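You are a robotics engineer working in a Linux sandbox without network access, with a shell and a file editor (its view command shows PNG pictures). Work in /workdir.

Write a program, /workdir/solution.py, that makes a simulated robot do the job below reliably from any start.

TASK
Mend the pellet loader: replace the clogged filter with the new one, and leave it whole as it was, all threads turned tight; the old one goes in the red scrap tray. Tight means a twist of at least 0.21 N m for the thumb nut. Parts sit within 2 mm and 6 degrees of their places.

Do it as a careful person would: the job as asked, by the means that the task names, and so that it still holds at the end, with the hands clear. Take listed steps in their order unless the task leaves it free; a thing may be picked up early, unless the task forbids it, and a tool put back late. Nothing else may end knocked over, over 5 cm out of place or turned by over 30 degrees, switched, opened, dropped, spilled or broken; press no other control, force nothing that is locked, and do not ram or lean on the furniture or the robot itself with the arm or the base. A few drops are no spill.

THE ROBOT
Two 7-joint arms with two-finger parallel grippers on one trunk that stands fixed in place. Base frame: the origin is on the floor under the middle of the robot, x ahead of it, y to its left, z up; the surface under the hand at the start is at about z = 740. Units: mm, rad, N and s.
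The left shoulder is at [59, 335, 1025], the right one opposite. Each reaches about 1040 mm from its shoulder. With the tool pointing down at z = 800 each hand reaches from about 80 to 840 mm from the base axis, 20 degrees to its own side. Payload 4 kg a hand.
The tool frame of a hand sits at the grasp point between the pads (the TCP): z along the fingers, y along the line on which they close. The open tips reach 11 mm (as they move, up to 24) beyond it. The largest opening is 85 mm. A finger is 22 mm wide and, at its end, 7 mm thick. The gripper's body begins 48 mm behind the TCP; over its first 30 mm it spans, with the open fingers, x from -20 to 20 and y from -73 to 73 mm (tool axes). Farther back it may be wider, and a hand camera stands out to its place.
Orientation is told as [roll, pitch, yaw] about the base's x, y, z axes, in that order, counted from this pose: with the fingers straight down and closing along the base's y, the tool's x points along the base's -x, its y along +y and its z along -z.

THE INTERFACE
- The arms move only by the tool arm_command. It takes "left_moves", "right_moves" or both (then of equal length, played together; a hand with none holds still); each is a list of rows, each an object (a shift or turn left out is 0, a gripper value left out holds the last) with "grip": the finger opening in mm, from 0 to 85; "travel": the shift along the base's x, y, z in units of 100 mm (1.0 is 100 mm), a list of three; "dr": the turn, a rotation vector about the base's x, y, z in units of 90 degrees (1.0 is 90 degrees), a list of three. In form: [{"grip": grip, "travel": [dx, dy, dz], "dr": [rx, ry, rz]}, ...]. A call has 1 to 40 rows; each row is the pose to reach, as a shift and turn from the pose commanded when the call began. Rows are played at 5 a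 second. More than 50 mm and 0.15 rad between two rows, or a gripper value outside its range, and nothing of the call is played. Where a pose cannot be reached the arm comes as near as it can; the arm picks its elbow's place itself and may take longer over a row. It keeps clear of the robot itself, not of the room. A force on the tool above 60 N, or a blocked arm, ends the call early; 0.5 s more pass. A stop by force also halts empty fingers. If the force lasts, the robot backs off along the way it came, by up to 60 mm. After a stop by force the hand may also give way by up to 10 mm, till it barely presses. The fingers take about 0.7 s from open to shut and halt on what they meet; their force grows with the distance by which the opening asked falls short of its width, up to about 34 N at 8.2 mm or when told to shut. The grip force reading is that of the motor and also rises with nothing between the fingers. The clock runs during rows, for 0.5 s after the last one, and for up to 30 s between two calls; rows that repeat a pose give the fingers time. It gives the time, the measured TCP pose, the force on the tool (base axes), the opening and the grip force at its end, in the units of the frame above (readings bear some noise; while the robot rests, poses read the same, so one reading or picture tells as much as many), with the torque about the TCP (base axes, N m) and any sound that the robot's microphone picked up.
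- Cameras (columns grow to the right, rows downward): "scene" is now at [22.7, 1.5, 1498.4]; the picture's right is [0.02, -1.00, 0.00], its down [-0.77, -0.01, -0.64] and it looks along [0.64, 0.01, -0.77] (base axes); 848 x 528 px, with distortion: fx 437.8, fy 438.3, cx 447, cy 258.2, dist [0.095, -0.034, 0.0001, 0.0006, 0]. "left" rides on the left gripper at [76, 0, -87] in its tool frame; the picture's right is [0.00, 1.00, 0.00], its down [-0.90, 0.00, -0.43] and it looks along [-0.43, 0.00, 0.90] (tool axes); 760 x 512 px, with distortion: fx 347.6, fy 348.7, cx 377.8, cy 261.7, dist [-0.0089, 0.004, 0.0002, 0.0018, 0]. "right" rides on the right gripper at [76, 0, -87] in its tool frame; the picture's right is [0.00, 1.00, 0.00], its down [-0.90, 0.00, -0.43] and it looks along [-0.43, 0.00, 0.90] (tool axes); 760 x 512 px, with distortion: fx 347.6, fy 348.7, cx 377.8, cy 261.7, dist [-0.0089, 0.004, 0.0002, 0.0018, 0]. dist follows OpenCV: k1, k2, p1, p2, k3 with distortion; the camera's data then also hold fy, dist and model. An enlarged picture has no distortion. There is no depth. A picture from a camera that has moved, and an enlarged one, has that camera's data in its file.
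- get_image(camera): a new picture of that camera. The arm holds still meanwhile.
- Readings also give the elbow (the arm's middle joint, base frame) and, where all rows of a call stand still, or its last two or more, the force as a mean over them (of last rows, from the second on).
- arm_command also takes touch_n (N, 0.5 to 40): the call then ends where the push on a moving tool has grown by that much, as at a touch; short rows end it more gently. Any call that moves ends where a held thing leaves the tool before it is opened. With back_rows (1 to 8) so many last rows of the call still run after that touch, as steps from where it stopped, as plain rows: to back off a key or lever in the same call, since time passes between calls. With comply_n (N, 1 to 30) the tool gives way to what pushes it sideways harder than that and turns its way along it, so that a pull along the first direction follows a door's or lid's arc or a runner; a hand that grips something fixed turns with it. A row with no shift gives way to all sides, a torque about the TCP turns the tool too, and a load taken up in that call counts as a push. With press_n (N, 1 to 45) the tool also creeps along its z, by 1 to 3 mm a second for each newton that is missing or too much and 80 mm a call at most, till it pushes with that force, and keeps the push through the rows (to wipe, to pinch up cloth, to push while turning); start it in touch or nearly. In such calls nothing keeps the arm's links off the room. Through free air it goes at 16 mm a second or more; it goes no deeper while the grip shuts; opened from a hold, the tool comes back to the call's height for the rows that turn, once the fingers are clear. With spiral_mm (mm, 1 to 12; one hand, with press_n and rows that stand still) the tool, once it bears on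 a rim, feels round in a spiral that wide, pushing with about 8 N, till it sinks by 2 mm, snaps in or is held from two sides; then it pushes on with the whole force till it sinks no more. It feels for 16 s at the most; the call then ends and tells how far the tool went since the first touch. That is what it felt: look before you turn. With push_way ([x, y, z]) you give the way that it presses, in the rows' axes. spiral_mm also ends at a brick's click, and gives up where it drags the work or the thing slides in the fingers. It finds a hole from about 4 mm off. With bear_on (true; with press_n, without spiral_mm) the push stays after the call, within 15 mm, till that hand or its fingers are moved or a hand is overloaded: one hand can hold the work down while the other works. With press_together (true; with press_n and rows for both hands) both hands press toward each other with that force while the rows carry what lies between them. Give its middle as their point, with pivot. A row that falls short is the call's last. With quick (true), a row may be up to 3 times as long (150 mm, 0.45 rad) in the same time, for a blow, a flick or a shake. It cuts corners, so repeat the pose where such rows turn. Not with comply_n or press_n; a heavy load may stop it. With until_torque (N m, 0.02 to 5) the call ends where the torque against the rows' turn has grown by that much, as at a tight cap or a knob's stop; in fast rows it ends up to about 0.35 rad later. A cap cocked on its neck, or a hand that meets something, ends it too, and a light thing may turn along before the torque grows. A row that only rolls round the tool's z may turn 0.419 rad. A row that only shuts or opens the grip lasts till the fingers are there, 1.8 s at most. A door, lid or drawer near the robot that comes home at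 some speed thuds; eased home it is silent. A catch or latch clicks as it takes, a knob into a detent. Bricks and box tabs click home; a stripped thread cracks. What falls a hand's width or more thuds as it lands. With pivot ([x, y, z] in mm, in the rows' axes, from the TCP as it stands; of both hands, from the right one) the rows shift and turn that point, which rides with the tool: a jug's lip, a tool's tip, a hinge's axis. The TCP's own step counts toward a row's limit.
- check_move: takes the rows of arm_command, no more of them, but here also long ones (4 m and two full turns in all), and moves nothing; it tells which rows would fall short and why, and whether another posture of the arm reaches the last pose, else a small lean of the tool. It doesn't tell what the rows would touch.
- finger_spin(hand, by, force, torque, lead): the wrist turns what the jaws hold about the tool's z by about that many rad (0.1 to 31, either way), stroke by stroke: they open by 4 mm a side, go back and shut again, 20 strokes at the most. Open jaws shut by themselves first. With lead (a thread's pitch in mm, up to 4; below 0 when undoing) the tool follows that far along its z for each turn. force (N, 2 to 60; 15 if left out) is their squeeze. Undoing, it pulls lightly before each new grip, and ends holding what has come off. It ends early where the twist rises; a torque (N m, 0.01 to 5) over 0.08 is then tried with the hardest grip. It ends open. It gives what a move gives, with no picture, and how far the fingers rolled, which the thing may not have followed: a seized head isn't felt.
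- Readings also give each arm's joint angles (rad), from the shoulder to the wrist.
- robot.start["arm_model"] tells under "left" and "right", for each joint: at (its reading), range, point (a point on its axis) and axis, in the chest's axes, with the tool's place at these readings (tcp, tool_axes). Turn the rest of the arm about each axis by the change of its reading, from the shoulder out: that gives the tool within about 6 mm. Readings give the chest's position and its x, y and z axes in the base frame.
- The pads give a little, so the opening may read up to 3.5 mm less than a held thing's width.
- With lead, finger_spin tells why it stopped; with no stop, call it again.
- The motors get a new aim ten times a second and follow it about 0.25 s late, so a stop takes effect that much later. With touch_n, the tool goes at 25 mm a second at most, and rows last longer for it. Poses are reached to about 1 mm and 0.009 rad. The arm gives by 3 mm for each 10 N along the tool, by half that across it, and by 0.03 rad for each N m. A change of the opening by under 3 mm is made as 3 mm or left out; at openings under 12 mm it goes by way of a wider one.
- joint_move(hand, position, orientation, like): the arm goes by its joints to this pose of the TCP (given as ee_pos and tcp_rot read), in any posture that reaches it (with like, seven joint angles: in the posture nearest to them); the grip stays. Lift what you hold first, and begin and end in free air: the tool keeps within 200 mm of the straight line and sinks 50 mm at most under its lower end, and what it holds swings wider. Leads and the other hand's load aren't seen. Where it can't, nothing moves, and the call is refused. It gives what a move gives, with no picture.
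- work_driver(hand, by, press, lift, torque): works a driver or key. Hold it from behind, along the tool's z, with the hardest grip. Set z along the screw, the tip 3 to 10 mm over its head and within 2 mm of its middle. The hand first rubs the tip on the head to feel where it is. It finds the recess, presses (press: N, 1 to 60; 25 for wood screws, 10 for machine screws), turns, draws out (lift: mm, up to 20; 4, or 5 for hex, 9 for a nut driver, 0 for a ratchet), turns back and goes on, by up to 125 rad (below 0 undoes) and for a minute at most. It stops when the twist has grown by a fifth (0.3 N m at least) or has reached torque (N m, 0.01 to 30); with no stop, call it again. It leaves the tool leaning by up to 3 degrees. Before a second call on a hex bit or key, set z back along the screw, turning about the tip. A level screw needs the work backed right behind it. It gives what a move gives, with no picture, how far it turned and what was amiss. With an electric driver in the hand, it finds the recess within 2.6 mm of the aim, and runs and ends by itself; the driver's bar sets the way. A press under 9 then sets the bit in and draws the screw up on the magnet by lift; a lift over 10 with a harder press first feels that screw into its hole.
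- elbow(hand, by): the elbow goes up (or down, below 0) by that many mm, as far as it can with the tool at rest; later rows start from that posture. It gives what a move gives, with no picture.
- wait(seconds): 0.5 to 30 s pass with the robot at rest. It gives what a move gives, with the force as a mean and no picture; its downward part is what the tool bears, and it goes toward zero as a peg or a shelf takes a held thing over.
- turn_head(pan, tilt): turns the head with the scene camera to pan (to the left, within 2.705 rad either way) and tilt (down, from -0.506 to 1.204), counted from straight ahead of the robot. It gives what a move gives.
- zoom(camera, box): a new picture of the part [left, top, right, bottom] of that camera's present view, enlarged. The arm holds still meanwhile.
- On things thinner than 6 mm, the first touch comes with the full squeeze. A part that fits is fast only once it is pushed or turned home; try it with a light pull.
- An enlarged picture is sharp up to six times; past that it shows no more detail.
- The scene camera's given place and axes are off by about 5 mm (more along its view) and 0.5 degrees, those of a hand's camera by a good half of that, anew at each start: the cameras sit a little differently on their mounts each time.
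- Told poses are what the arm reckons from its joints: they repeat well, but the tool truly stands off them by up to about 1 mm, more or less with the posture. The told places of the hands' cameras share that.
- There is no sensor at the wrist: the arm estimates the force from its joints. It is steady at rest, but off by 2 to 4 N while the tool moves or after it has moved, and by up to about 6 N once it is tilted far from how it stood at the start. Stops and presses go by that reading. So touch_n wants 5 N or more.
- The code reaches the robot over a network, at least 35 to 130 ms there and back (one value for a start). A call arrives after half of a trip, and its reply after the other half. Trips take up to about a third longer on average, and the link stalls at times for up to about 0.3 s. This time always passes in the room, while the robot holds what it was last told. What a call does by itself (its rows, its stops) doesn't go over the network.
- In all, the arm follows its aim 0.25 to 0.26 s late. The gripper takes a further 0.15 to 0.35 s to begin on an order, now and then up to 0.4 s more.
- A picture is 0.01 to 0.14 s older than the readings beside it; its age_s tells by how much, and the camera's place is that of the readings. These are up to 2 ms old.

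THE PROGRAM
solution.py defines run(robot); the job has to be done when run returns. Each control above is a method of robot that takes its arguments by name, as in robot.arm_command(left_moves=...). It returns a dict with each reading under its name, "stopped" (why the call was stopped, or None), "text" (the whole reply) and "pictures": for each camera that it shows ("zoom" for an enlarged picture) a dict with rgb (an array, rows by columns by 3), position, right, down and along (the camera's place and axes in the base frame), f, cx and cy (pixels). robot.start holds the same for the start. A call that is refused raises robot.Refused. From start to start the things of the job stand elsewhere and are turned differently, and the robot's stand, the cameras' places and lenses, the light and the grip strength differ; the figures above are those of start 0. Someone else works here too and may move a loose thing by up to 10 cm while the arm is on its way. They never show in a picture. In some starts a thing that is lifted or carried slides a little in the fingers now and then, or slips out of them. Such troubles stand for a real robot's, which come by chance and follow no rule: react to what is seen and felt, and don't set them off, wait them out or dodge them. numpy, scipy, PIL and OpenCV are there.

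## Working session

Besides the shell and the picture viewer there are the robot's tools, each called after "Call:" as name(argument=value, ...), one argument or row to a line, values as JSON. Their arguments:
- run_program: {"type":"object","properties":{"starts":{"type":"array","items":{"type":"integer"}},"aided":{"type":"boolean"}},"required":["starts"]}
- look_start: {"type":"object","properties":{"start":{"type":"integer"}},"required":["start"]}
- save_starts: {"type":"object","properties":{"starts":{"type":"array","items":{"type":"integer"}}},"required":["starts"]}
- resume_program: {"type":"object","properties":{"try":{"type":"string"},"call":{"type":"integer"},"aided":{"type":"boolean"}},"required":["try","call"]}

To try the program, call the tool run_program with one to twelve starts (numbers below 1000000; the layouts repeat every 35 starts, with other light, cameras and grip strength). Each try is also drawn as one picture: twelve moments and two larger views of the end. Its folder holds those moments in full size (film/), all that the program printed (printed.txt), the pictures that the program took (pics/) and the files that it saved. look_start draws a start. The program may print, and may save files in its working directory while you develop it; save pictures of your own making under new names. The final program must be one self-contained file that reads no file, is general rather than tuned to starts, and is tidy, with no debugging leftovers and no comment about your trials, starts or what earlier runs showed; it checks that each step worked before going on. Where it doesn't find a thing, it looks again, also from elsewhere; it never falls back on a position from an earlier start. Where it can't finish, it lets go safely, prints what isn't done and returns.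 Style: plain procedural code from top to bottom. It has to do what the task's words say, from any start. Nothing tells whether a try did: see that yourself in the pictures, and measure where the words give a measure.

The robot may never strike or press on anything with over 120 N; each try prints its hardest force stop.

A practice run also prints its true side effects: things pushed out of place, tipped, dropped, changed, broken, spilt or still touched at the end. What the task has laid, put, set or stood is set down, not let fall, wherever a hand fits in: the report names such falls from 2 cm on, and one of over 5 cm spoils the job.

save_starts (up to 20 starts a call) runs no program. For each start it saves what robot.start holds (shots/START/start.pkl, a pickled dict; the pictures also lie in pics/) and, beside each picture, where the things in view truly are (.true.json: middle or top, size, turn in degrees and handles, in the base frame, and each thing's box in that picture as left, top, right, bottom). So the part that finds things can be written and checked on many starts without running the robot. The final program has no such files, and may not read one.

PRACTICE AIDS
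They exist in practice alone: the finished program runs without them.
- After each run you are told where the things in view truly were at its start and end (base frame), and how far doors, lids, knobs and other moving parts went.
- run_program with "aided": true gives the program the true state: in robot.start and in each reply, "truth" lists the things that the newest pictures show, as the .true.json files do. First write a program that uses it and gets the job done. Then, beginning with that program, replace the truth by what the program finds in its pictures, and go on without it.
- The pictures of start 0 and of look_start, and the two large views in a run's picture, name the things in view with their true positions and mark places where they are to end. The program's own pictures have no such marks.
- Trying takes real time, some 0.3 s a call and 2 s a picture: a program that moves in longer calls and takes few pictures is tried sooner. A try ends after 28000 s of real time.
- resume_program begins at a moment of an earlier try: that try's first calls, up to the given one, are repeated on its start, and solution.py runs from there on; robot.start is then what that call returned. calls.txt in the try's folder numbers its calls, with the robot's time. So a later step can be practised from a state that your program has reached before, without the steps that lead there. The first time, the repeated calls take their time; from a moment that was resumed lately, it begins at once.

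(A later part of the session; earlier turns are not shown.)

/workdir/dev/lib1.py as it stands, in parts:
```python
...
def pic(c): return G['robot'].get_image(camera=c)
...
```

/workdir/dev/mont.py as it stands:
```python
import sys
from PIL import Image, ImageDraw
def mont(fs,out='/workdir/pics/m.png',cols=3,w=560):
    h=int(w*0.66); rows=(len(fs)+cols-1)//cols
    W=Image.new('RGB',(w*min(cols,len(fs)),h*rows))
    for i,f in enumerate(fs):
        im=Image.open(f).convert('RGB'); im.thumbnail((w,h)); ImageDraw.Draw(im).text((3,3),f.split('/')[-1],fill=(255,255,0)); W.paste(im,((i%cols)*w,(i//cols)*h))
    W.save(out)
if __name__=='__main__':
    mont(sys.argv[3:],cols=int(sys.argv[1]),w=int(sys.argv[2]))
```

```bash
cd /workdir; cut -c1-420 runs/011_start0/printed.txt | tr -s ' '| sed 's/stopped in row.*as was asked.*/TOUCH/; s/ ff [0-9.]*//' | head -75;  python3 dev/mont.py 2 600 $(ls runs/011_start0/pics/*zoom.png | tail -4)
```

```text
 t 412.5 m [540.47 -59.74 900.23 1.4 1.2 ] c [540. -60. 900. 1.4 1.2] F [-0.8, -4.6, 3.8] T [0.31, -0.07, -0.23] w 85.1 
filter (6, 0, 0) t 427.2 m [666.35 150.05 815.2 0. -0. ] c [666. 150. 815.2 0. 0. ] F [-2.0, -0.4, -0.9] T [0.01, -0.35, 0.04] w 54.4 TOUCH
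filter (0, 4, 0) t 434.5 m [659.87 154.11 817.5 0. 0. ] c [660. 154. 817.5 0. 0. ] F [-2.1, -0.6, 0.6] T [0.2, -0.31, -0.03] w 54.4 TOUCH
filter (-3, 0, 0) t 442.0 m [657.45 149.99 817.6 0. 0. ] c [657. 150. 817.6 0. 0. ] F [-1.5, 0.2, -1.1] T [0.07, -0.29, 0.1] w 54.4 TOUCH
filter (2, 0, 0) t 450.0 m [662.32 149.4 805.2 0. 0. ] c [662. 150. 805.2 0. 0. ] F [-0.2, -0.5, 0.7] T [0.08, -0.29, 0.04] w 54.4 TOUCH
filter t 457.6 m [661.53 149.65 804.7 0. 0.01] c [660. 150. 800. 0. 0.] F [-1.0, 0.4, 7.3] T [-0.08, -0.48, 0.1] w 54.4 
cover (6, 0, 0) t 474.1 m [666.62 149.95 841.4 0. 0. ] c [666. 150. 841.4 0. 0. ] F [-0.6, -0.3, -0.1] T [0.05, -0.09, 0.02] w 22.1 TOUCH
cover (0, 4, 0) t 477.8 m [659.53 154.05 841.4 0. -0. ] c [660. 154. 841.4 0. 0. ] F [-2.1, 0.5, 0.1] T [0.0, -0.21, 0.06] w 22.1 TOUCH
cover (-3, 0, 0) t 481.6 m [658.72 149.65 833.7 0. 0. ] c [657. 150. 829. 0. 0.] F [0.6, -0.4, 5.7] T [0.19, -0.16, 0.07] w 22.1 
cover (2, 0, 0) t 485.6 m [661.51 149.88 833.6 0. -0. ] c [662. 150. 829. 0. 0.] F [-3.1, -0.2, 7.0] T [0.19, -0.05, 0.13] w 22.1 
cover t 489.6 m [659.91 149.48 833.5 0. -0. ] c [660. 150. 830. 0. 0.] F [-3.1, 1.0, 4.9] T [-0.11, -0.19, 0.11] w 22.1 
lid (4, 0, 0) t 507.4 m [664.1 149.6 881.8 0. 0. ] c [664. 150. 881.8 0. 0. ] F [-2.8, -0.7, -1.2] T [0.14, -0.28, 0.03] w 33.9 TOUCH
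lid (0, 3, 0) t 512.4 m [664.9 152.58 877.1 0. 0.02] c [660. 153. 877.1 0. 0. ] F [-1.7, 0.2, -5.4] T [-0.12, -0.75, 0.03] w 33.9 TOUCH
lid (-2, 0, 0) t 517.4 m [662.01 150.03 881.6 0. 0.01] c [658. 150. 881.6 0. 0. ] F [-1.3, -0.2, -1.8] T [0.23, -0.09, 0.06] w 33.9 TOUCH
lid (0, 0, 0.04) t 522.1 m [663.64 149.71 881.4 0.04 0.01] c [660. 150. 881.4 0.04 0. ] F [-2.7, -0.2, -2.9] T [0.09, -0.39, -0.03] w 33.9 TOUCH
lid (0, 0, 0.02) t 526.7 m [664.24 149.73 881.4 0.02 0.01] c [660. 150. 881.4 0.02 0. ] F [-3.2, 0.3, -0.7] T [0.13, -0.3, 0.07] w 33.9 TOUCH
lid t 531.4 m [664.01 149.53 881.5 0.01 0.01] c [660. 150. 881.5 0. 0. ] F [-3.3, -0.4, -2.1] T [0.08, -0.5, 0.1] w 33.9 TOUCH
[('new filter', [660.0, 150.0, 790.0], [56.0, 56.0, 72.0], 15.0, 0, [754.0, 826.0]), ('filter cover', [659.0, 151.0, 833.0], [56.0, 56.0, 30.0], -90.0, 0, [818.0, 847.0]), ('housing lid', [678.0, 150.0, 867.0], [174.0, 162.0, 63.0], -92.0, 0, [835.0, 898.0]), ('thumb nut', [560.0, 410.0, 749.0], [30.0, 30.0, 18.0], 33.0, 0, [740.0, 758.0]), ('thumb nut', [559.0, 352.0, 749.0], [30.0, 30.0, 18.0], 123.0, 0, [740.0, 75
nut (4, 0, 0) t 548.4 m [627.71 219.18 840.1 0.01 0.01] c [624. 219.3 840.1 0. 0. ] F [-3.6, 0.3, 1.4] T [0.01, -0.36, 0.15] w 0.0 TOUCH
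nut (0, 3, 0) t 551.6 m [623.61 221.78 840. 0.01 0.01] c [620. 222.3 840. 0. 0. ] F [-2.6, 1.6, 0.4] T [-0.22, -0.32, 0.06] w 0.0 TOUCH
nut (-2, 0, 0) t 554.9 m [621.61 218.68 840.3 0.01 0.01] c [618. 219.3 840.3 0. 0. ] F [-1.5, -0.1, 0.3] T [0.08, -0.11, 0.07] w 0.0 TOUCH
nut (1, 0, 0) t 558.0 m [625.01 218.68 840.4 0.01 0.01] c [621. 219.3 840.4 0. 0. ] F [-2.8, 1.2, 0.0] T [-0.12, -0.33, 0.03] w 0.0 TOUCH
nut (0, 0, 0) t 561.1 m [623.81 218.78 840.2 0.01 0.01] c [620. 219.3 840.2 0. 0. ] F [-3.0, -0.2, 0.9] T [0.1, -0.37, 0.07] w 0.0 TOUCH
on t 571.6 m [623.46 219.38 840.1 2.3 0. ] c [620. 219.3 830. 2.3 0. ] F [-6.5, 0.6, 16.7] T [-0.13, -0.09, -0.03] w 0.0 
[]
in t 573.4 m [627.57 215.76 840.2 0.7 0.01] c [620. 219.3 830. 0.7 0. ] F [1.9, -1.9, 13.1] T [-0.15, -0.1, -0.01] w 0.0 
[]
in t 575.2 m [622.79 215.2 840.2 -0.9 0.01] c [620. 219.3 830. -0.9 0. ] F [-7.2, -1.2, 14.3] T [0.0, -0.24, 0.12] w 0.0 
[]
in t 577.5 m [623.36 217.23 835. -2.49 0.01] c [620. 219.3 830. -2.5 0. ] F [-4.4, -0.5, 5.9] T [0.08, -0.48, 0.01] w 0.0 
[]
pull t 578.4 m [623.29 218.46 839.8 -2.5 0.01] c [620. 219.3 840. -2.5 0. ] F [-2.7, -0.1, -1.2] T [-0.01, -0.46, 0.01] w 0.0 
in t 589.5 m [624.32 218.38 835.3 -0.06 0.01] c [624.32 218.38 835.3 -0.06 0.01] F [-3.6, 0.5, -1.2] T [-0.17, -0.45, 0.0] w 0.0 stopped in row 7 (left hand): the held thing left the tool; the commanded pose is now the 
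[]
roll t 595.8 m [623.42 217.88 828.2 -0.06 0.01] c [624.32 218.38 828. -0.06 0.01] F [-3.3, 0.2, 0.1] T [-0.11, -0.42, 0.03] w 34.9 
[]
roll t 600.7 m [623.82 217.78 828.1 -0.06 0.01] c [624.32 218.38 828. -0.06 0.01] F [-3.6, -0.6, 0.3] T [0.16, -0.52, 0.04] w 34.9 
[]
roll t 605.6 m [623.84 217.68 827.6 -0.06 0.01] c [624.32 218.38 828. -0.06 0.01] F [-1.3, -0.4, -0.6] T [0.08, -0.14, 0.02] w 34.9 
[]
roll t 610.5 m [623.22 217.88 827.9 -0.06 0.01] c [624.32 218.38 828. -0.06 0.01] F [-2.7, -0.2, 0.3] T [0.06, -0.33, 0.07] w 34.9 
[]
grip t 614.1 m [620.98 216.29 826.8 2. 0.01] c [624.32 218.38 827. 2. 0.01] F [-7.4, -1.7, 0.4] T [0.02, -0.14, 0.02] w 7.7 
tight t 616.4 m [620.33 214.86 826.5 1.62 0.01] c [620.33 214.86 826.5 1.62 0.01] F [-3.3, 0.4, -0.7] T [-0.04, -0.34, -0.22] w 7.7 stopped in row 5 (left hand): the torque grew by the amount asked; the commanded pose is n 
[]
more t 617.3 m [620.23 214.86 826.5 1.59 0.01] c [620.33 214.86 826.5 1.57 0.01] F [-2.3, -0.6, -1.5] T [0.09, -0.14, 0.21] w 7.7 
[]
more t 618.2 m [620.09 214.72 826.5 1.54 0.01] c [620.33 214.86 826.5 1.52 0.01] F [-2.8, -1.5, -2.3] T [0.24, -0.33, 0.22] w 7.7 
[]
more t 619.1 m [620.01 214.57 826.5 1.48 0.01] c [620.33 214.86 826.5 1.47 0.01] F [-5.0, -2.4, -1.2] T [0.24, -0.35, 0.28] w 7.7 
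[]
more t 620.0 m [619.73 214.41 826.7 1.43 0.01] c [620.33 214.86 826.5 1.42 0.01] F [-5.0, -0.1, -0.6] T [0.02, -0.33, 0.22] w 7.7 
[]
more t 620.9 m [619.52 214.39 826.7 1.38 0.01] c [620.33 214.86 826.5 1.37 0.01] F [-6.2, -0.8, 0.8] T [0.08, -0.4, 0.12] w 7.7 
[]
more t 621.8 m [619.32 214.29 826.7 1.33 0.01] c [620.33 214.86 826.5 1.32 0.01] F [-6.0, -1.3, -0.9] T [-0.02, -0.51, 0.23] w 7.0 
[]
more t 622.6 m [619.33 214.47 826.8 1.28 0. ] c [620.33 214.86 826.5 1.27 0.01] F [-4.5, -1.9, -1.7] T [0.02, -0.2, 0.32] w 7.0 
[]
more t 623.5 m [619.23 214.66 826.8 1.24 0. ] c [620.33 214.86 826.5 1.22 0.01] F [-6.6, -2.2, -1.8] T [0.09, -0.29, 0.35] w 7.7 
[]
more t 624.4 m [618.99 214.57 826.8 1.18 0. ] c [620.33 214.86 826.5 1.17 0.01] F [-7.1, -1.2, -0.3] T [-0.01, -0.34, 0.3] w 7.7 
[]
more t 625.3 m [618.32 214.42 826.5 1.13 0.01] c [620.33 214.86 826.5 1.12 0.01] F [-6.4, -1.9, 0.3] T [0.09, -0.2, 0.33] w 7.7 
[]
more t 626.2 m [618.11 214.38 826.5 1.09 0. ] c [620.33 214.86 826.5 1.07 0.01] F [-6.4, -1.2, 1.5] T [0.04, -0.25, 0.37] w 7.7 
[]
more t 627.1 m [617.97 214.48 826.5 1.03 0.01] c [620.33 214.86 826.5 1.02 0.01] F [-7.9, -1.3, 1.2] T [0.1, -0.29, 0.39] w 7.7 
[]
more t 628.0 m [618.11 214.5 826.7 0.98 0. ] c [620.33 214.86 826.5 0.97 0.01] F [-9.3, -1.3, 2.9] T [0.03, -0.15, 0.39] w 7.7 
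[]
more t 628.9 m [617.83 214.46 826.7 0.94 0.01] c [620.33 214.86 826.5 0.92 0.01] F [-9.2, 0.3, 1.3] T [0.06, -0.15, 0.38] w 7.7 
[]
more t 629.9 m [617.42 214.45 826.8 0.88 0.01] c [620.33 214.86 826.5 0.87 0.01] F [-9.9, -0.2, 1.0] T [0.07, -0.32, 0.35] w 7.7 
[]
```

View /workdir/pics/m.png

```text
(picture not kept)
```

```bash
cd /workdir
cat > dev/vis0.py <<'E'
import numpy as np, cv2, json
from PIL import Image
def load(f):
    d=json.load(open(f[:-4]+'.json')); p={k:(np.array(v,float) if isinstance(v,list) else v) for k,v in d.items()}
    p['rgb']=np.array(Image.open(f).convert('RGB')); return p
def project(pic,P):
    d=np.asarray(P,float)-pic['position']; z=d@pic['along']; x=d@pic['right']/z; y=d@pic['down']/z
    if pic.get('dist') is not None:
        k1,k2,p1,p2,k3=pic['dist']; r=x*x+y*y; g=1+r*(k1+r*(k2+r*k3))
        x,y=x*g+2*p1*x*y+p2*(r+2*x*x),y*g+p1*(r+2*y*y)+2*p2*x*y
    return np.stack([pic['cx']+pic['f']*x,pic['cy']+pic.get('fy',pic['f'])*y],-1)
def ortho(pic,c,z,half,res,gamma=1):
    t=np.arange(-half,half+res/2,res); X,Y=np.meshgrid(c[0]-t,c[1]-t,indexing='ij')
    uv=project(pic,np.stack([X,Y,X*0+z],-1)).astype('f4')
    im=cv2.remap(pic['rgb'],uv[...,0],uv[...,1],cv2.INTER_CUBIC)
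    return (255*(im/255.)**gamma).astype('u1')
E
python3 - <<'E'
import sys; sys.path.insert(0,'/workdir/dev')
from vis0 import *
import glob
p=load('/workdir/runs/005_start0/pics/008_zoom.png')
a=ortho(p,[620,219],843,25,.1,.6)
p=load('/workdir/shots/28/pics/000_scene.png'); b=cv2.resize(ortho(p,[600,100],740,750,3),(501,501))
fs=sorted(glob.glob('/workdir/runs/010_start0/pics/*left.png')); print([f[-12:-9] for f in fs])
p=load('/workdir/runs/011_start0/pics/234_zoom.png'); c=cv2.resize((255*(p['rgb'][370:512,130:400]/255.)**.5).astype('u1'),(950,501),interpolation=cv2.INTER_CUBIC)
top=np.hstack([a,b,c[:,:798]])
ims=[cv2.resize(load(f)['rgb'],(600,404)) for f in fs if f[-12:-9] in('158','176','197','159','177','198','157','175','196')][:3]
Image.fromarray(np.vstack([top,np.hstack(ims)]) if len(ims)==3 else top).save('/workdir/pics/m.png')
E
```

```text
['152', '158', '170', '171', '176', '191', '192', '197', '213', '214', '217']
```

View /workdir/pics/m.png

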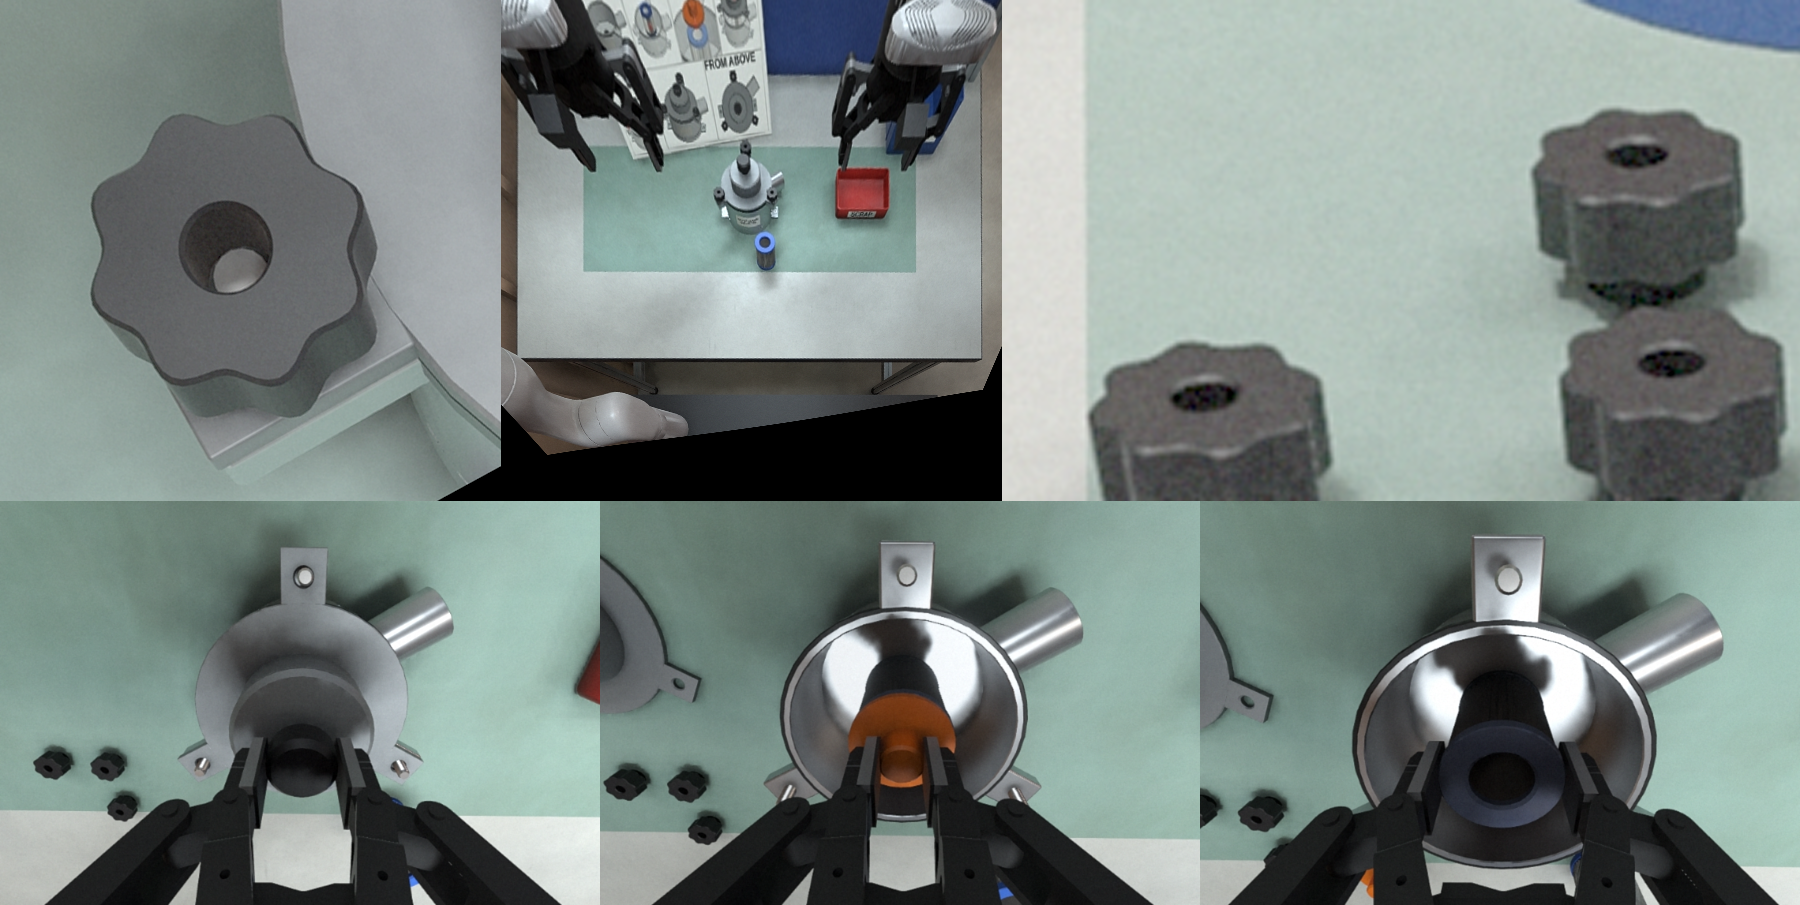

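```bash
cd /workdir; mkdir -p src
cat > src/a_head.py <<'E'
"""Changes the filter of the pellet loader.

The thumb nuts, the lid and the filter cover come off and are parked on the table, the clogged
filter goes into the scrap tray, the new one goes in, and everything is put back and tightened.

A hand's state is [x, y, z, heading, tilt]: the point between the finger tips, the direction in
which its camera stands out, and how far the fingers lean that way. A thing's pose is the middle
of its foot ("at") and its rotation ("rot"). Units: mm, rad, N.
"""
import cv2
import numpy as np
from scipy.optimize import least_squares
from scipy.spatial.transform import Rotation

TABLE = 740.0
TIP = 23.7              # finger tips beyond the TCP, nearly shut
DOWN = np.diag([-1.0, 1.0, -1.0])
UP = np.array([0.0, 0.0, 1.0])

STUD_CIRCLE = 80.0
STUD_ANGLES = np.radians([0, 120, 240])
STUD_TOP = TABLE + 95
PITCH = 1.25
THREAD = 7.5            # how far a nut rises before it is free

# seat: height of the foot in the loader; entry: height of the foot as it meets spigot, bore or stud;
# hold: height of the finger tips over the foot; solids: cylinders (x, y, radius, bottom, top).
FILTER = dict(height=72, width=55, hold=50, seat=TABLE + 14, entry=TABLE + 27, solids=[(0, 0, 28, 0, 72)])
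PARTS = {
    "nut": dict(height=18, width=29.5, hold=6, seat=TABLE + 85, entry=STUD_TOP, solids=[(0, 0, 15, 0, 18)]),
    "lid": dict(height=63, width=34, hold=45, seat=TABLE + 80, entry=STUD_TOP,
                solids=[(0, 0, 68, 0, 5), (0, 0, 37, 5, 38), (0, 0, 17, 38, 63)]
                + [(STUD_CIRCLE * np.cos(a), STUD_CIRCLE * np.sin(a), 18, 0, 5) for a in STUD_ANGLES]),
    "cover": dict(height=29, width=22, hold=17, seat=TABLE + 78, entry=TABLE + 86,
                  solids=[(0, 0, 28, 0, 13), (0, 0, 11, 13, 29)]),
    "old filter": FILTER,
    "new filter": FILTER,
    "tray": dict(height=35, solids=[(x, y, 42, 0, 35) for x in (-42, 0, 42) for y in (-28, 28)]),
}

world = {}


def turn(vector):
    return Rotation.from_rotvec(vector).as_matrix()


def toward(angle):
    return np.stack([np.cos(angle), np.sin(angle), 0 * angle], -1)


def wrap(angle, period=2 * np.pi):
    return (angle + period / 2) % period - period / 2


def yaw_of(rot):
    return np.arctan2(rot[1, 0], rot[0, 0])


def thing_at(kind, at, yaw=0.0):
    return {"kind": kind, "at": np.array(at, float), "rot": turn(UP * yaw)}


def tool_axes(state):
    return Rotation.from_euler("yz", [state[4], state[3] + np.pi]).as_matrix() @ DOWN


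def gripper_boxes(width):
    """Fingers, links, body and camera as boxes (low corner, high corner) in tool axes from the tips."""
    half = width / 2
    tip = np.sqrt(57.5 ** 2 - (half - 5.5) ** 2) - 33 - TIP
    side = [((-11, half, tip - 10), (11, half + 8, tip)),
            ((-12, half, tip - 40), (12, half + 14, tip - 10)),
            ((-15, half, tip - 60), (15, half + 32, tip - 40)),
            ((-20, min(half, 25), -100), (20, min(half + 36, 73), tip - 60))]
    other = [((a[0], -b[1], a[2]), (b[0], -a[1], b[2])) for a, b in side]
    return np.array(side + other + [((-20, -40, -100), (20, 40, -72)), ((-45, -45, -200), (45, 45, -100)),
                                    ((55, -20, -150), (100, 20, -100))], float)
E
cat > src/c_vision.py <<'E'


# ---------------------------------------------------------------- pictures

def project(pic, points):
    d = np.asarray(points, float) - pic["position"]
    depth = np.maximum(d @ pic["along"], 1.0)
    x, y = np.clip(d @ pic["right"] / depth, -1.5, 1.5), np.clip(d @ pic["down"] / depth, -1.5, 1.5)
    k1, k2, p1, p2, k3 = pic.get("dist", np.zeros(5))
    r = x * x + y * y
    gain = 1 + r * (k1 + r * (k2 + r * k3))
    x, y = x * gain + 2 * p1 * x * y + p2 * (r + 2 * x * x), y * gain + p1 * (r + 2 * y * y) + 2 * p2 * x * y
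    return np.stack([pic["cx"] + pic["f"] * x, pic["cy"] + pic.get("fy", pic["f"]) * y], -1)


def sample(image, pixels):
    pixels = pixels.astype(np.float32)
    return cv2.remap(image, pixels[..., 0], pixels[..., 1], cv2.INTER_LINEAR)


def corrected(pic, fix):
    """The picture with its camera shifted and turned by fix, given in the camera's own axes."""
    axes = np.stack([pic["right"], pic["down"], pic["along"]], 1)
    right, down, along = (axes @ turn(fix[3:])).T
    return dict(pic, position=pic["position"] + axes @ fix[:3], right=right, down=down, along=along)


def prepared(pic, tip=None, axes=None, width=None):
    """Adds log colours and the mask of pixels that a hand's own fingers leave free."""
    free = np.ones(pic["rgb"].shape[:2], np.float32)
    free[:2] = free[-2:] = free[:, :2] = free[:, -2:] = 0
    if tip is not None:
        for low, high in gripper_boxes(width)[:9]:
            corners = np.stack(np.meshgrid(*zip(low - 0.7, high + 0.7)), -1).reshape(-1, 3)
            cv2.fillConvexPoly(free, cv2.convexHull(project(pic, tip + corners @ axes.T).astype(np.int32)), 0)
    return dict(pic, free=free, log=np.log(cv2.GaussianBlur(pic["rgb"].astype(np.float32), (0, 0), 0.8) + 8))


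def shade(pic, kind):
    """A picture in which things of this kind are brighter than what lies round them."""
    red, green, blue = np.moveaxis(pic["log"], -1, 0)
    if kind in ("old filter", "new filter"):
        return blue - (red + green) / 2
    if kind == "cover":
        return np.minimum(red - green, 1.5 * (green - blue))
    if kind == "tray":
        return red - green - np.maximum(green - blue, 0)
    return -(red + green + blue) / 3


def from_above(pic, image, middle, z, half, step):
    """The level plane at height z as seen in the picture: points, values and where it is in view."""
    line = np.arange(-half, half + step / 2, step)
    x, y = np.meshgrid(middle[0] + line, middle[1] + line, indexing="ij")
    points = np.stack([x, y, np.full_like(x, z)], -1)
    pixels = project(pic, points)
    return points, sample(image, pixels), (sample(pic["free"], pixels) > 0.99).astype(np.float32)


def ring_contrast(values, seen, step, inner, outer):
    """How much brighter the inner ring (radii in mm) is than the outer one, round each point."""
    line = np.arange(-int(outer[1] / step), int(outer[1] / step) + 1) * step
    radius = np.hypot(*np.meshgrid(line, line))
    means, enough = [], True
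    for low, high in (inner, outer):
        kernel = ((radius >= low) & (radius <= high)).astype(np.float32)
        share = cv2.filter2D(seen, -1, kernel / kernel.sum(), borderType=cv2.BORDER_CONSTANT)
        total = cv2.filter2D(values * seen, -1, kernel / kernel.sum(), borderType=cv2.BORDER_CONSTANT)
        means.append(total / np.maximum(share, 0.01))
        enough = enough & (share > 0.45)
    return np.where(enough, means[0] - means[1], 0).astype(np.float32)


# ---------------------------------------------------------------- fitting outlines

def wall(xy, bottom, top):
    """Edge points of an upright wall along a counter-clockwise line: x, y, bottom, top, outward normal."""
    along = np.gradient(xy, axis=0)
    along /= np.linalg.norm(along, axis=1, keepdims=True)
    return np.column_stack([xy, np.full(len(xy), bottom), np.full(len(xy), top), along[:, 1], -along[:, 0]])


def round_wall(radius, bottom, top, count=60, middle=(0, 0), hole=False, lobes=0.0):
    angle = np.linspace(0, 2 * np.pi, count, endpoint=False) * (-1 if hole else 1)
    return wall(middle + (radius + lobes * np.cos(8 * angle))[:, None] * toward(angle)[:, :2], bottom, top)


def outline(kind):
    if kind == "nut":
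        return round_wall(13.8, 7.2, 17.6, 96, lobes=1.15)
    if kind == "cover":
        return round_wall(28, 8, 13, 90)
    if kind == "lid":
        walls = [round_wall(17, 49, 60.5, 30)]
        for angle in STUD_ANGLES:
            spin = turn(UP * angle)[:2, :2].T
            walls.append(wall(68 * toward(angle + np.linspace(0.24, 1.85, 24))[:, :2], 0.5, 4.7))
            walls.append(round_wall(5.4, 5, 5, 14, STUD_CIRCLE * toward(angle)[:2], hole=True))
            for a, b in (((70, -12), (92, -12)), ((94, -10), (94, 10)), ((92, 12), (70, 12))):
                walls.append(wall(np.linspace(a, b, 8) @ spin, 0.5, 4.7))
        return np.vstack(walls)
    return np.vstack([round_wall(28, 67, 72, 90), round_wall(14, 67, 70.7, 40, hole=True)])


def edge_profiles(pic, thing, reach):
    """Outline points of a thing, their pixels and pixel normals, and the edge strength across them."""
    model, at, rot = outline(thing["kind"]), thing["at"], thing["rot"]
    normals = np.column_stack([model[:, 4:], np.zeros(len(model))])
    eye = (pic["position"] - at) @ rot
    facing = ((eye[:2] - model[:, :2]) * normals[:, :2]).sum(1) > 0
    local = np.column_stack([model[:, :2], np.where(facing, model[:, 2], model[:, 3])])
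    points = at + local @ rot.T
    pixels = project(pic, points)
    along = project(pic, points + 0.1 * np.cross(UP, normals) @ rot.T) - pixels
    across = np.column_stack([-along[:, 1], along[:, 0]]) / (np.linalg.norm(along, axis=1, keepdims=True) + 1e-9)
    across *= np.sign((across * (project(pic, points + 0.1 * normals @ rot.T) - pixels)).sum(1))[:, None]
    scale = pic["f"] / np.linalg.norm(points.mean(0) - pic["position"])
    gap = int(max(2, 0.8 * scale))
    count = int(max(3, 2 * reach * scale))
    offsets = 0.5 * np.arange(-count - gap, count + gap + 1)
    line = pixels[:, None] + offsets[:, None] * across[:, None]
    if thing["kind"] == "lid":
        values = sample(pic["log"], line)
        step = values[:, :-2 * gap] - values[:, 2 * gap:]
        strength = np.abs(step.mean(2)) + 1.5 * np.abs(step[..., 1] - step[..., 0])
    else:
        values = sample(shade(pic, thing["kind"]), line)
        strength = values[:, :-2 * gap] - values[:, 2 * gap:]
    free = sample(pic["free"], line) > 0.99
    seen = free[:, count - 1:count + 2 * gap + 2].all(1)
    strength = strength * free[:, :-2 * gap] * free[:, 2 * gap:]
    return local[seen], pixels[seen], across[seen], strength[seen], offsets[gap:-gap], scale


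def moved(thing, axes, change):
    """The thing shifted along and turned about these axes; it turns about the middle of its top."""
    rot = turn(axes @ change[3:]) @ thing["rot"]
    lever = PARTS[thing["kind"]]["height"] * UP
    return dict(thing, at=thing["at"] + axes @ change[:3] + (thing["rot"] - rot) @ lever, rot=rot)


def fit(pic, thing, spread=(9, 9, 0, 0, 0, 1), axes=np.eye(3), reaches=(4, 2.5, 1.5, 1, 1)):
    """Draws the thing's outline onto the picture's edges; spread tells how freely it may shift and turn.

    The result's "match" is the share of the outline in view that lies on an edge."""
    spread, change = np.array(spread, float), np.zeros(6)
    for reach in reaches:
        now = moved(thing, axes, change * spread)
        local, pixels, across, strength, offsets, scale = edge_profiles(pic, now, reach)
        if len(local) < 20:
            return dict(thing, match=0.0)
        rows = np.arange(len(local))
        best = np.argmax(strength * (1 - 0.4 * (offsets / offsets[-1]) ** 2), 1).clip(1, len(offsets) - 2)
        left, peak, right = (strength[rows, best + k] for k in (-1, 0, 1))
        found = offsets[best] + 0.25 * np.clip((right - left) / np.maximum(2 * peak - left - right, 1e-6), -2, 2)
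        clear = (peak > 0.04) & (peak >= left) & (peak >= right)
        slopes = []
        for nudge in np.eye(6) * 0.001:
            other = moved(thing, axes, (change + nudge) * spread)
            slopes.append(((project(pic, other["at"] + local @ other["rot"].T) - pixels) * across).sum(1) / 0.001)
        slopes, step, width = np.array(slopes).T, np.zeros(6), max(0.7, 0.3 * reach * scale)
        for _ in range(6):
            weight = clear * np.minimum(peak / 0.15, 1) / (1 + ((found - slopes @ step) / width) ** 2) ** 2 / width ** 2
            step = np.linalg.solve((slopes.T * weight) @ slopes + np.eye(6), (slopes.T * weight) @ found - change)
        change += step
    match = np.mean(clear & (np.abs(found - slopes @ step) < max(0.8, 0.45 * scale)))
    return dict(moved(thing, axes, change * spread), match=match)


def best_fit(pic, thing, **options):
    """Like fit, but first tries every way round that a nut or the lid may be turned."""
    period, count = {"nut": (np.pi / 4, 4), "lid": (2 * np.pi / 3, 40)}.get(thing["kind"], (0, 1))
    turned = [dict(thing, rot=thing["rot"] @ turn(UP * period * (k / count - 0.5))) for k in range(count)]
    if count > 4:
        turned.sort(key=lambda t: -np.clip(edge_profiles(pic, t, 2.5)[3], 0, 0.2).max(1).sum())
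    return max((fit(pic, t, **options) for t in turned[:4]), key=lambda t: t["match"])


# ---------------------------------------------------------------- finding things

# Height over the foot, inner and outer ring, least contrast between them.
SPOTS = {"nut": (14, (0, 12), (18, 24), 0.25), "lid": (57, (0, 15), (21, 28), 0.25),
         "cover": (12, (0, 25), (32, 40), 0.15), "old filter": (70, (16, 27), (32, 40), 0.1),
         "new filter": (70, (16, 27), (32, 40), 0.35)}


def spots(pic, kind, middle, half, foot):
    """Places, best first, where the picture has a patch of this kind's size and colour."""
    height, inner, outer, least = SPOTS[kind]
    step = 1.5 if half < 250 else 2.5
    points, values, seen = from_above(pic, shade(pic, kind), middle, foot + height, half + outer[1], step)
    score = ring_contrast(values, seen, step, inner, outer)
    peaks = (score > least) & (score == cv2.dilate(score, np.ones((int(30 / step) | 1,) * 2)))
    peaks &= np.linalg.norm(points[..., :2] - middle[:2], axis=-1) <= half
    order = np.argsort(-score[peaks])[:12]
    return [dict(thing_at(kind, p - height * UP), contrast=s) for p, s in zip(points[peaks][order], score[peaks][order])]


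def standing(pic, kind, middle, half, foot=TABLE):
    """All upright things of this kind that the picture shows round a place."""
    found = [best_fit(pic, spot) for spot in spots(pic, kind, middle, half, foot)]
    return [thing for thing in found if thing["match"] > 0.55]


def spot_tray(pic, middle, half):
    points, values, seen = from_above(pic, shade(pic, "tray"), middle, TABLE + 20, half, 2.5)
    red = cv2.morphologyEx(((values > 0.5) * seen).astype(np.uint8), cv2.MORPH_CLOSE, np.ones((5, 5)))
    count, labels, stats, _ = cv2.connectedComponentsWithStats(red)
    if count < 2:
        return None
    patch = points[labels == 1 + np.argmax(stats[1:, cv2.CC_STAT_AREA])][:, :2]
    centre, size, angle = cv2.minAreaRect(patch.astype(np.float32))
    if not (110 < min(size) < 165 and 140 < max(size) < 195):
        return None
    return thing_at("tray", [*centre, TABLE], np.radians(angle + (90 if size[1] > size[0] else 0)))


def spot_loader(pic, middle, half):
    """The closed loader, by its three dark nuts round the dark knob: its middle, yaw and how clear it is."""
    scores = []
    for kind in ("nut", "lid"):
        height, inner, outer, _ = SPOTS[kind]
        points, values, seen = from_above(pic, shade(pic, kind), middle, PARTS[kind]["seat"] + height, half, 2.5)
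        scores.append(np.sqrt(ring_contrast(values, seen, 2.5, inner, outer).clip(0.01, 2)))
    best = (0, None, None)
    for yaw in np.radians(np.arange(-60, 60, 2)):
        total = scores[1].copy()
        for shift in np.round(toward(yaw + STUD_ANGLES)[:, :2] * STUD_CIRCLE / 2.5).astype(int):
            total *= np.roll(scores[0], -shift, (0, 1))
        index = np.unravel_index(np.argmax(total), total.shape)
        if total[index] > best[0]:
            best = (total[index], points[index] * [1, 1, 0], yaw)
    return best[1], best[2], np.sqrt(best[0])
E
cat > dev/t1.py <<'E'
import json,pickle,time
exec(open('src/a_head.py').read()+open('src/c_vision.py').read())
np.set_printoptions(precision=1,suppress=True,linewidth=200)
for s in range(35):
    d=pickle.load(open(f'shots/{s}/start.pkl','rb')); T={}
    for c in ['scene','left','right']:
        for t in json.load(open(f'shots/{s}/pics/000_{c}.true.json'))['things']: T[t['name']]=np.array(t.get('centre',t.get('top')))
    t0=time.time(); pic=prepared(d['pictures']['scene']); m=np.array([620.,0,0])
    c,y,q=spot_loader(pic,m,480); tr=spot_tray(pic,m,520)
    F=[(best_fit(pic,x),x['contrast']) for x in spots(pic,'new filter',m,480,TABLE)]
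    print(s,(c-T['housing lid']+[13,0,0])[:2],round(np.degrees(y)),'%.2f'%q,'| tray',None if tr is None else (tr['at']-T['red scrap tray'])[:2],'|',[(str((f['at']-T['new filter'])[:2].round()),'%.2f %.2f'%(f['match'],k)) for f,k in F[:3]])
print(time.time()-t0)
E
python3 dev/t1.py
```

```text
0 [102.5 212.5] 4 0.78 | tray [ -6.2 -10. ] | [('[-7. -9.]', '0.65 0.65'), ('[ 373. -456.]', '0.19 0.46')]
1 [  12.5 -467.5] 52 0.76 | tray None | [('[-6. -2.]', '0.68 0.67')]
2 [0.  2.5] 0 0.73 | tray [12.   3.5] | [('[7. 6.]', '0.49 0.68')]
3 [7.5 5. ] 0 0.81 | tray [12.5  1.2] | [('[8. 4.]', '0.61 0.60')]
4 [-15.    7.5] 0 0.74 | tray [-3.6  2.5] | [('[-7.  6.]', '0.72 0.60')]
5 [-15.  -5.] 0 0.77 | tray [-6.4 -6.1] | [('[-11.  -4.]', '0.68 0.71')]
6 [-22.5  10. ] 0 0.69 | tray None | []
7 [-5.  5.] 0 0.78 | tray [5.  3.8] | [('[1. 5.]', '0.70 0.65')]
8 [2.5 0. ] 0 0.82 | tray [ 8.5 -3.1] | [('[ 6. -0.]', '0.71 0.66')]
9 [7.5 7.5] 0 0.78 | tray [9.3 5.3] | [('[10.  6.]', '0.65 0.63'), ('[ 372. -478.]', '0.21 0.38')]
10 [-15. -10.] 0 0.70 | tray [-3.8 -8.7] | [('[-5. -7.]', '0.52 0.52')]
11 [-7.5 -5. ] 0 0.76 | tray [ 0.9 -5.8] | [('[ 0. -5.]', '0.67 0.63')]
12 [-5.  -7.5] 0 0.76 | tray [  5.  -13.8] | [('[ 2. -6.]', '0.64 0.69')]
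13 [-17.5  -7.5] -2 0.73 | tray [-7.5 -8.7] | [('[-9. -6.]', '0.70 0.54'), ('[ 152. -304.]', '0.15 0.40')]
14 [-7.5 -2.5] -2 0.76 | tray [ 6.2 -2.5] | [('[ 4. -1.]', '0.75 0.58')]
15 [-5. -5.] 0 0.73 | tray [ 3.8 -1.2] | [('[-0. -2.]', '0.62 0.61')]
16 [-10.   12.5] 0 0.82 | tray [3.2 9.9] | [('[-3. 10.]', '0.68 0.69')]
17 [-5.  -2.5] 0 0.74 | tray [10.5 -1.4] | [('[ 5. -1.]', '0.55 0.67')]
18 [7.5 5. ] 0 0.71 | tray [17.5  2.5] | [('[13.  4.]', '0.68 0.64')]
19 [-17.5   0. ] 0 0.75 | tray [-2.6 -0.6] | [('[-6. -0.]', '0.56 0.59')]
20 [-22.5  -5. ] 0 0.78 | tray [-13.8   0. ] | [('[-16.   0.]', '0.56 0.65')]
21 [-20.   0.] 0 0.74 | tray [-6.2  6.2] | [('[-8.  6.]', '0.70 0.56'), ('[ 391. -361.]', '0.15 0.39')]
22 [-10.   -2.5] -2 0.72 | tray [ 1.3 -0.7] | [('[ 1. -0.]', '0.64 0.63')]
23 [-12.5  -2.5] 0 0.75 | tray [-5.  -3.8] | [('[-6. -3.]', '0.72 0.60')]
24 [-7.5 10. ] 0 0.75 | tray [ 4. 10.] | [('[2. 9.]', '0.62 0.60')]
25 [-5.  -2.5] -2 0.62 | tray [15.4 -1.7] | [('[ 6. -1.]', '0.43 0.39')]
26 [-10.    2.5] 0 0.77 | tray [8.8 5. ] | [('[3. 5.]', '0.65 0.66')]
27 [-10.  -5.] 0 0.74 | tray [ 2.5 -5. ] | [('[-1. -2.]', '0.64 0.62')]
28 [-12.5   2.5] -2 0.68 | tray [2.5 2.5] | [('[1. 4.]', '0.52 0.45')]
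29 [-7.5  0. ] 2 0.75 | tray [ 5.6 -0.4] | [('[ 1. -2.]', '0.65 0.68')]
30 [ 112.5 -245. ] 36 0.79 | tray [ -6.2 -12.5] | [('[-12. -12.]', '0.59 0.65'), ('[  35. -454.]', '0.31 0.46')]
31 [ 0.  -2.5] 0 0.80 | tray [13.8 -1.2] | [('[ 8. -1.]', '0.74 0.68')]
32 [-12.5  12.5] 2 0.82 | tray [-0.4 12.3] | [('[-6. 12.]', '0.69 0.72')]
33 [ 2.5 10. ] 0 0.70 | tray [18.7  3.8] | [('[12. 13.]', '0.65 0.54')]
34 [-2.5  2.5] 0 0.74 | tray [4.1 4.6] | [('[2. 4.]', '0.61 0.62')]
0.2022087574005127
```

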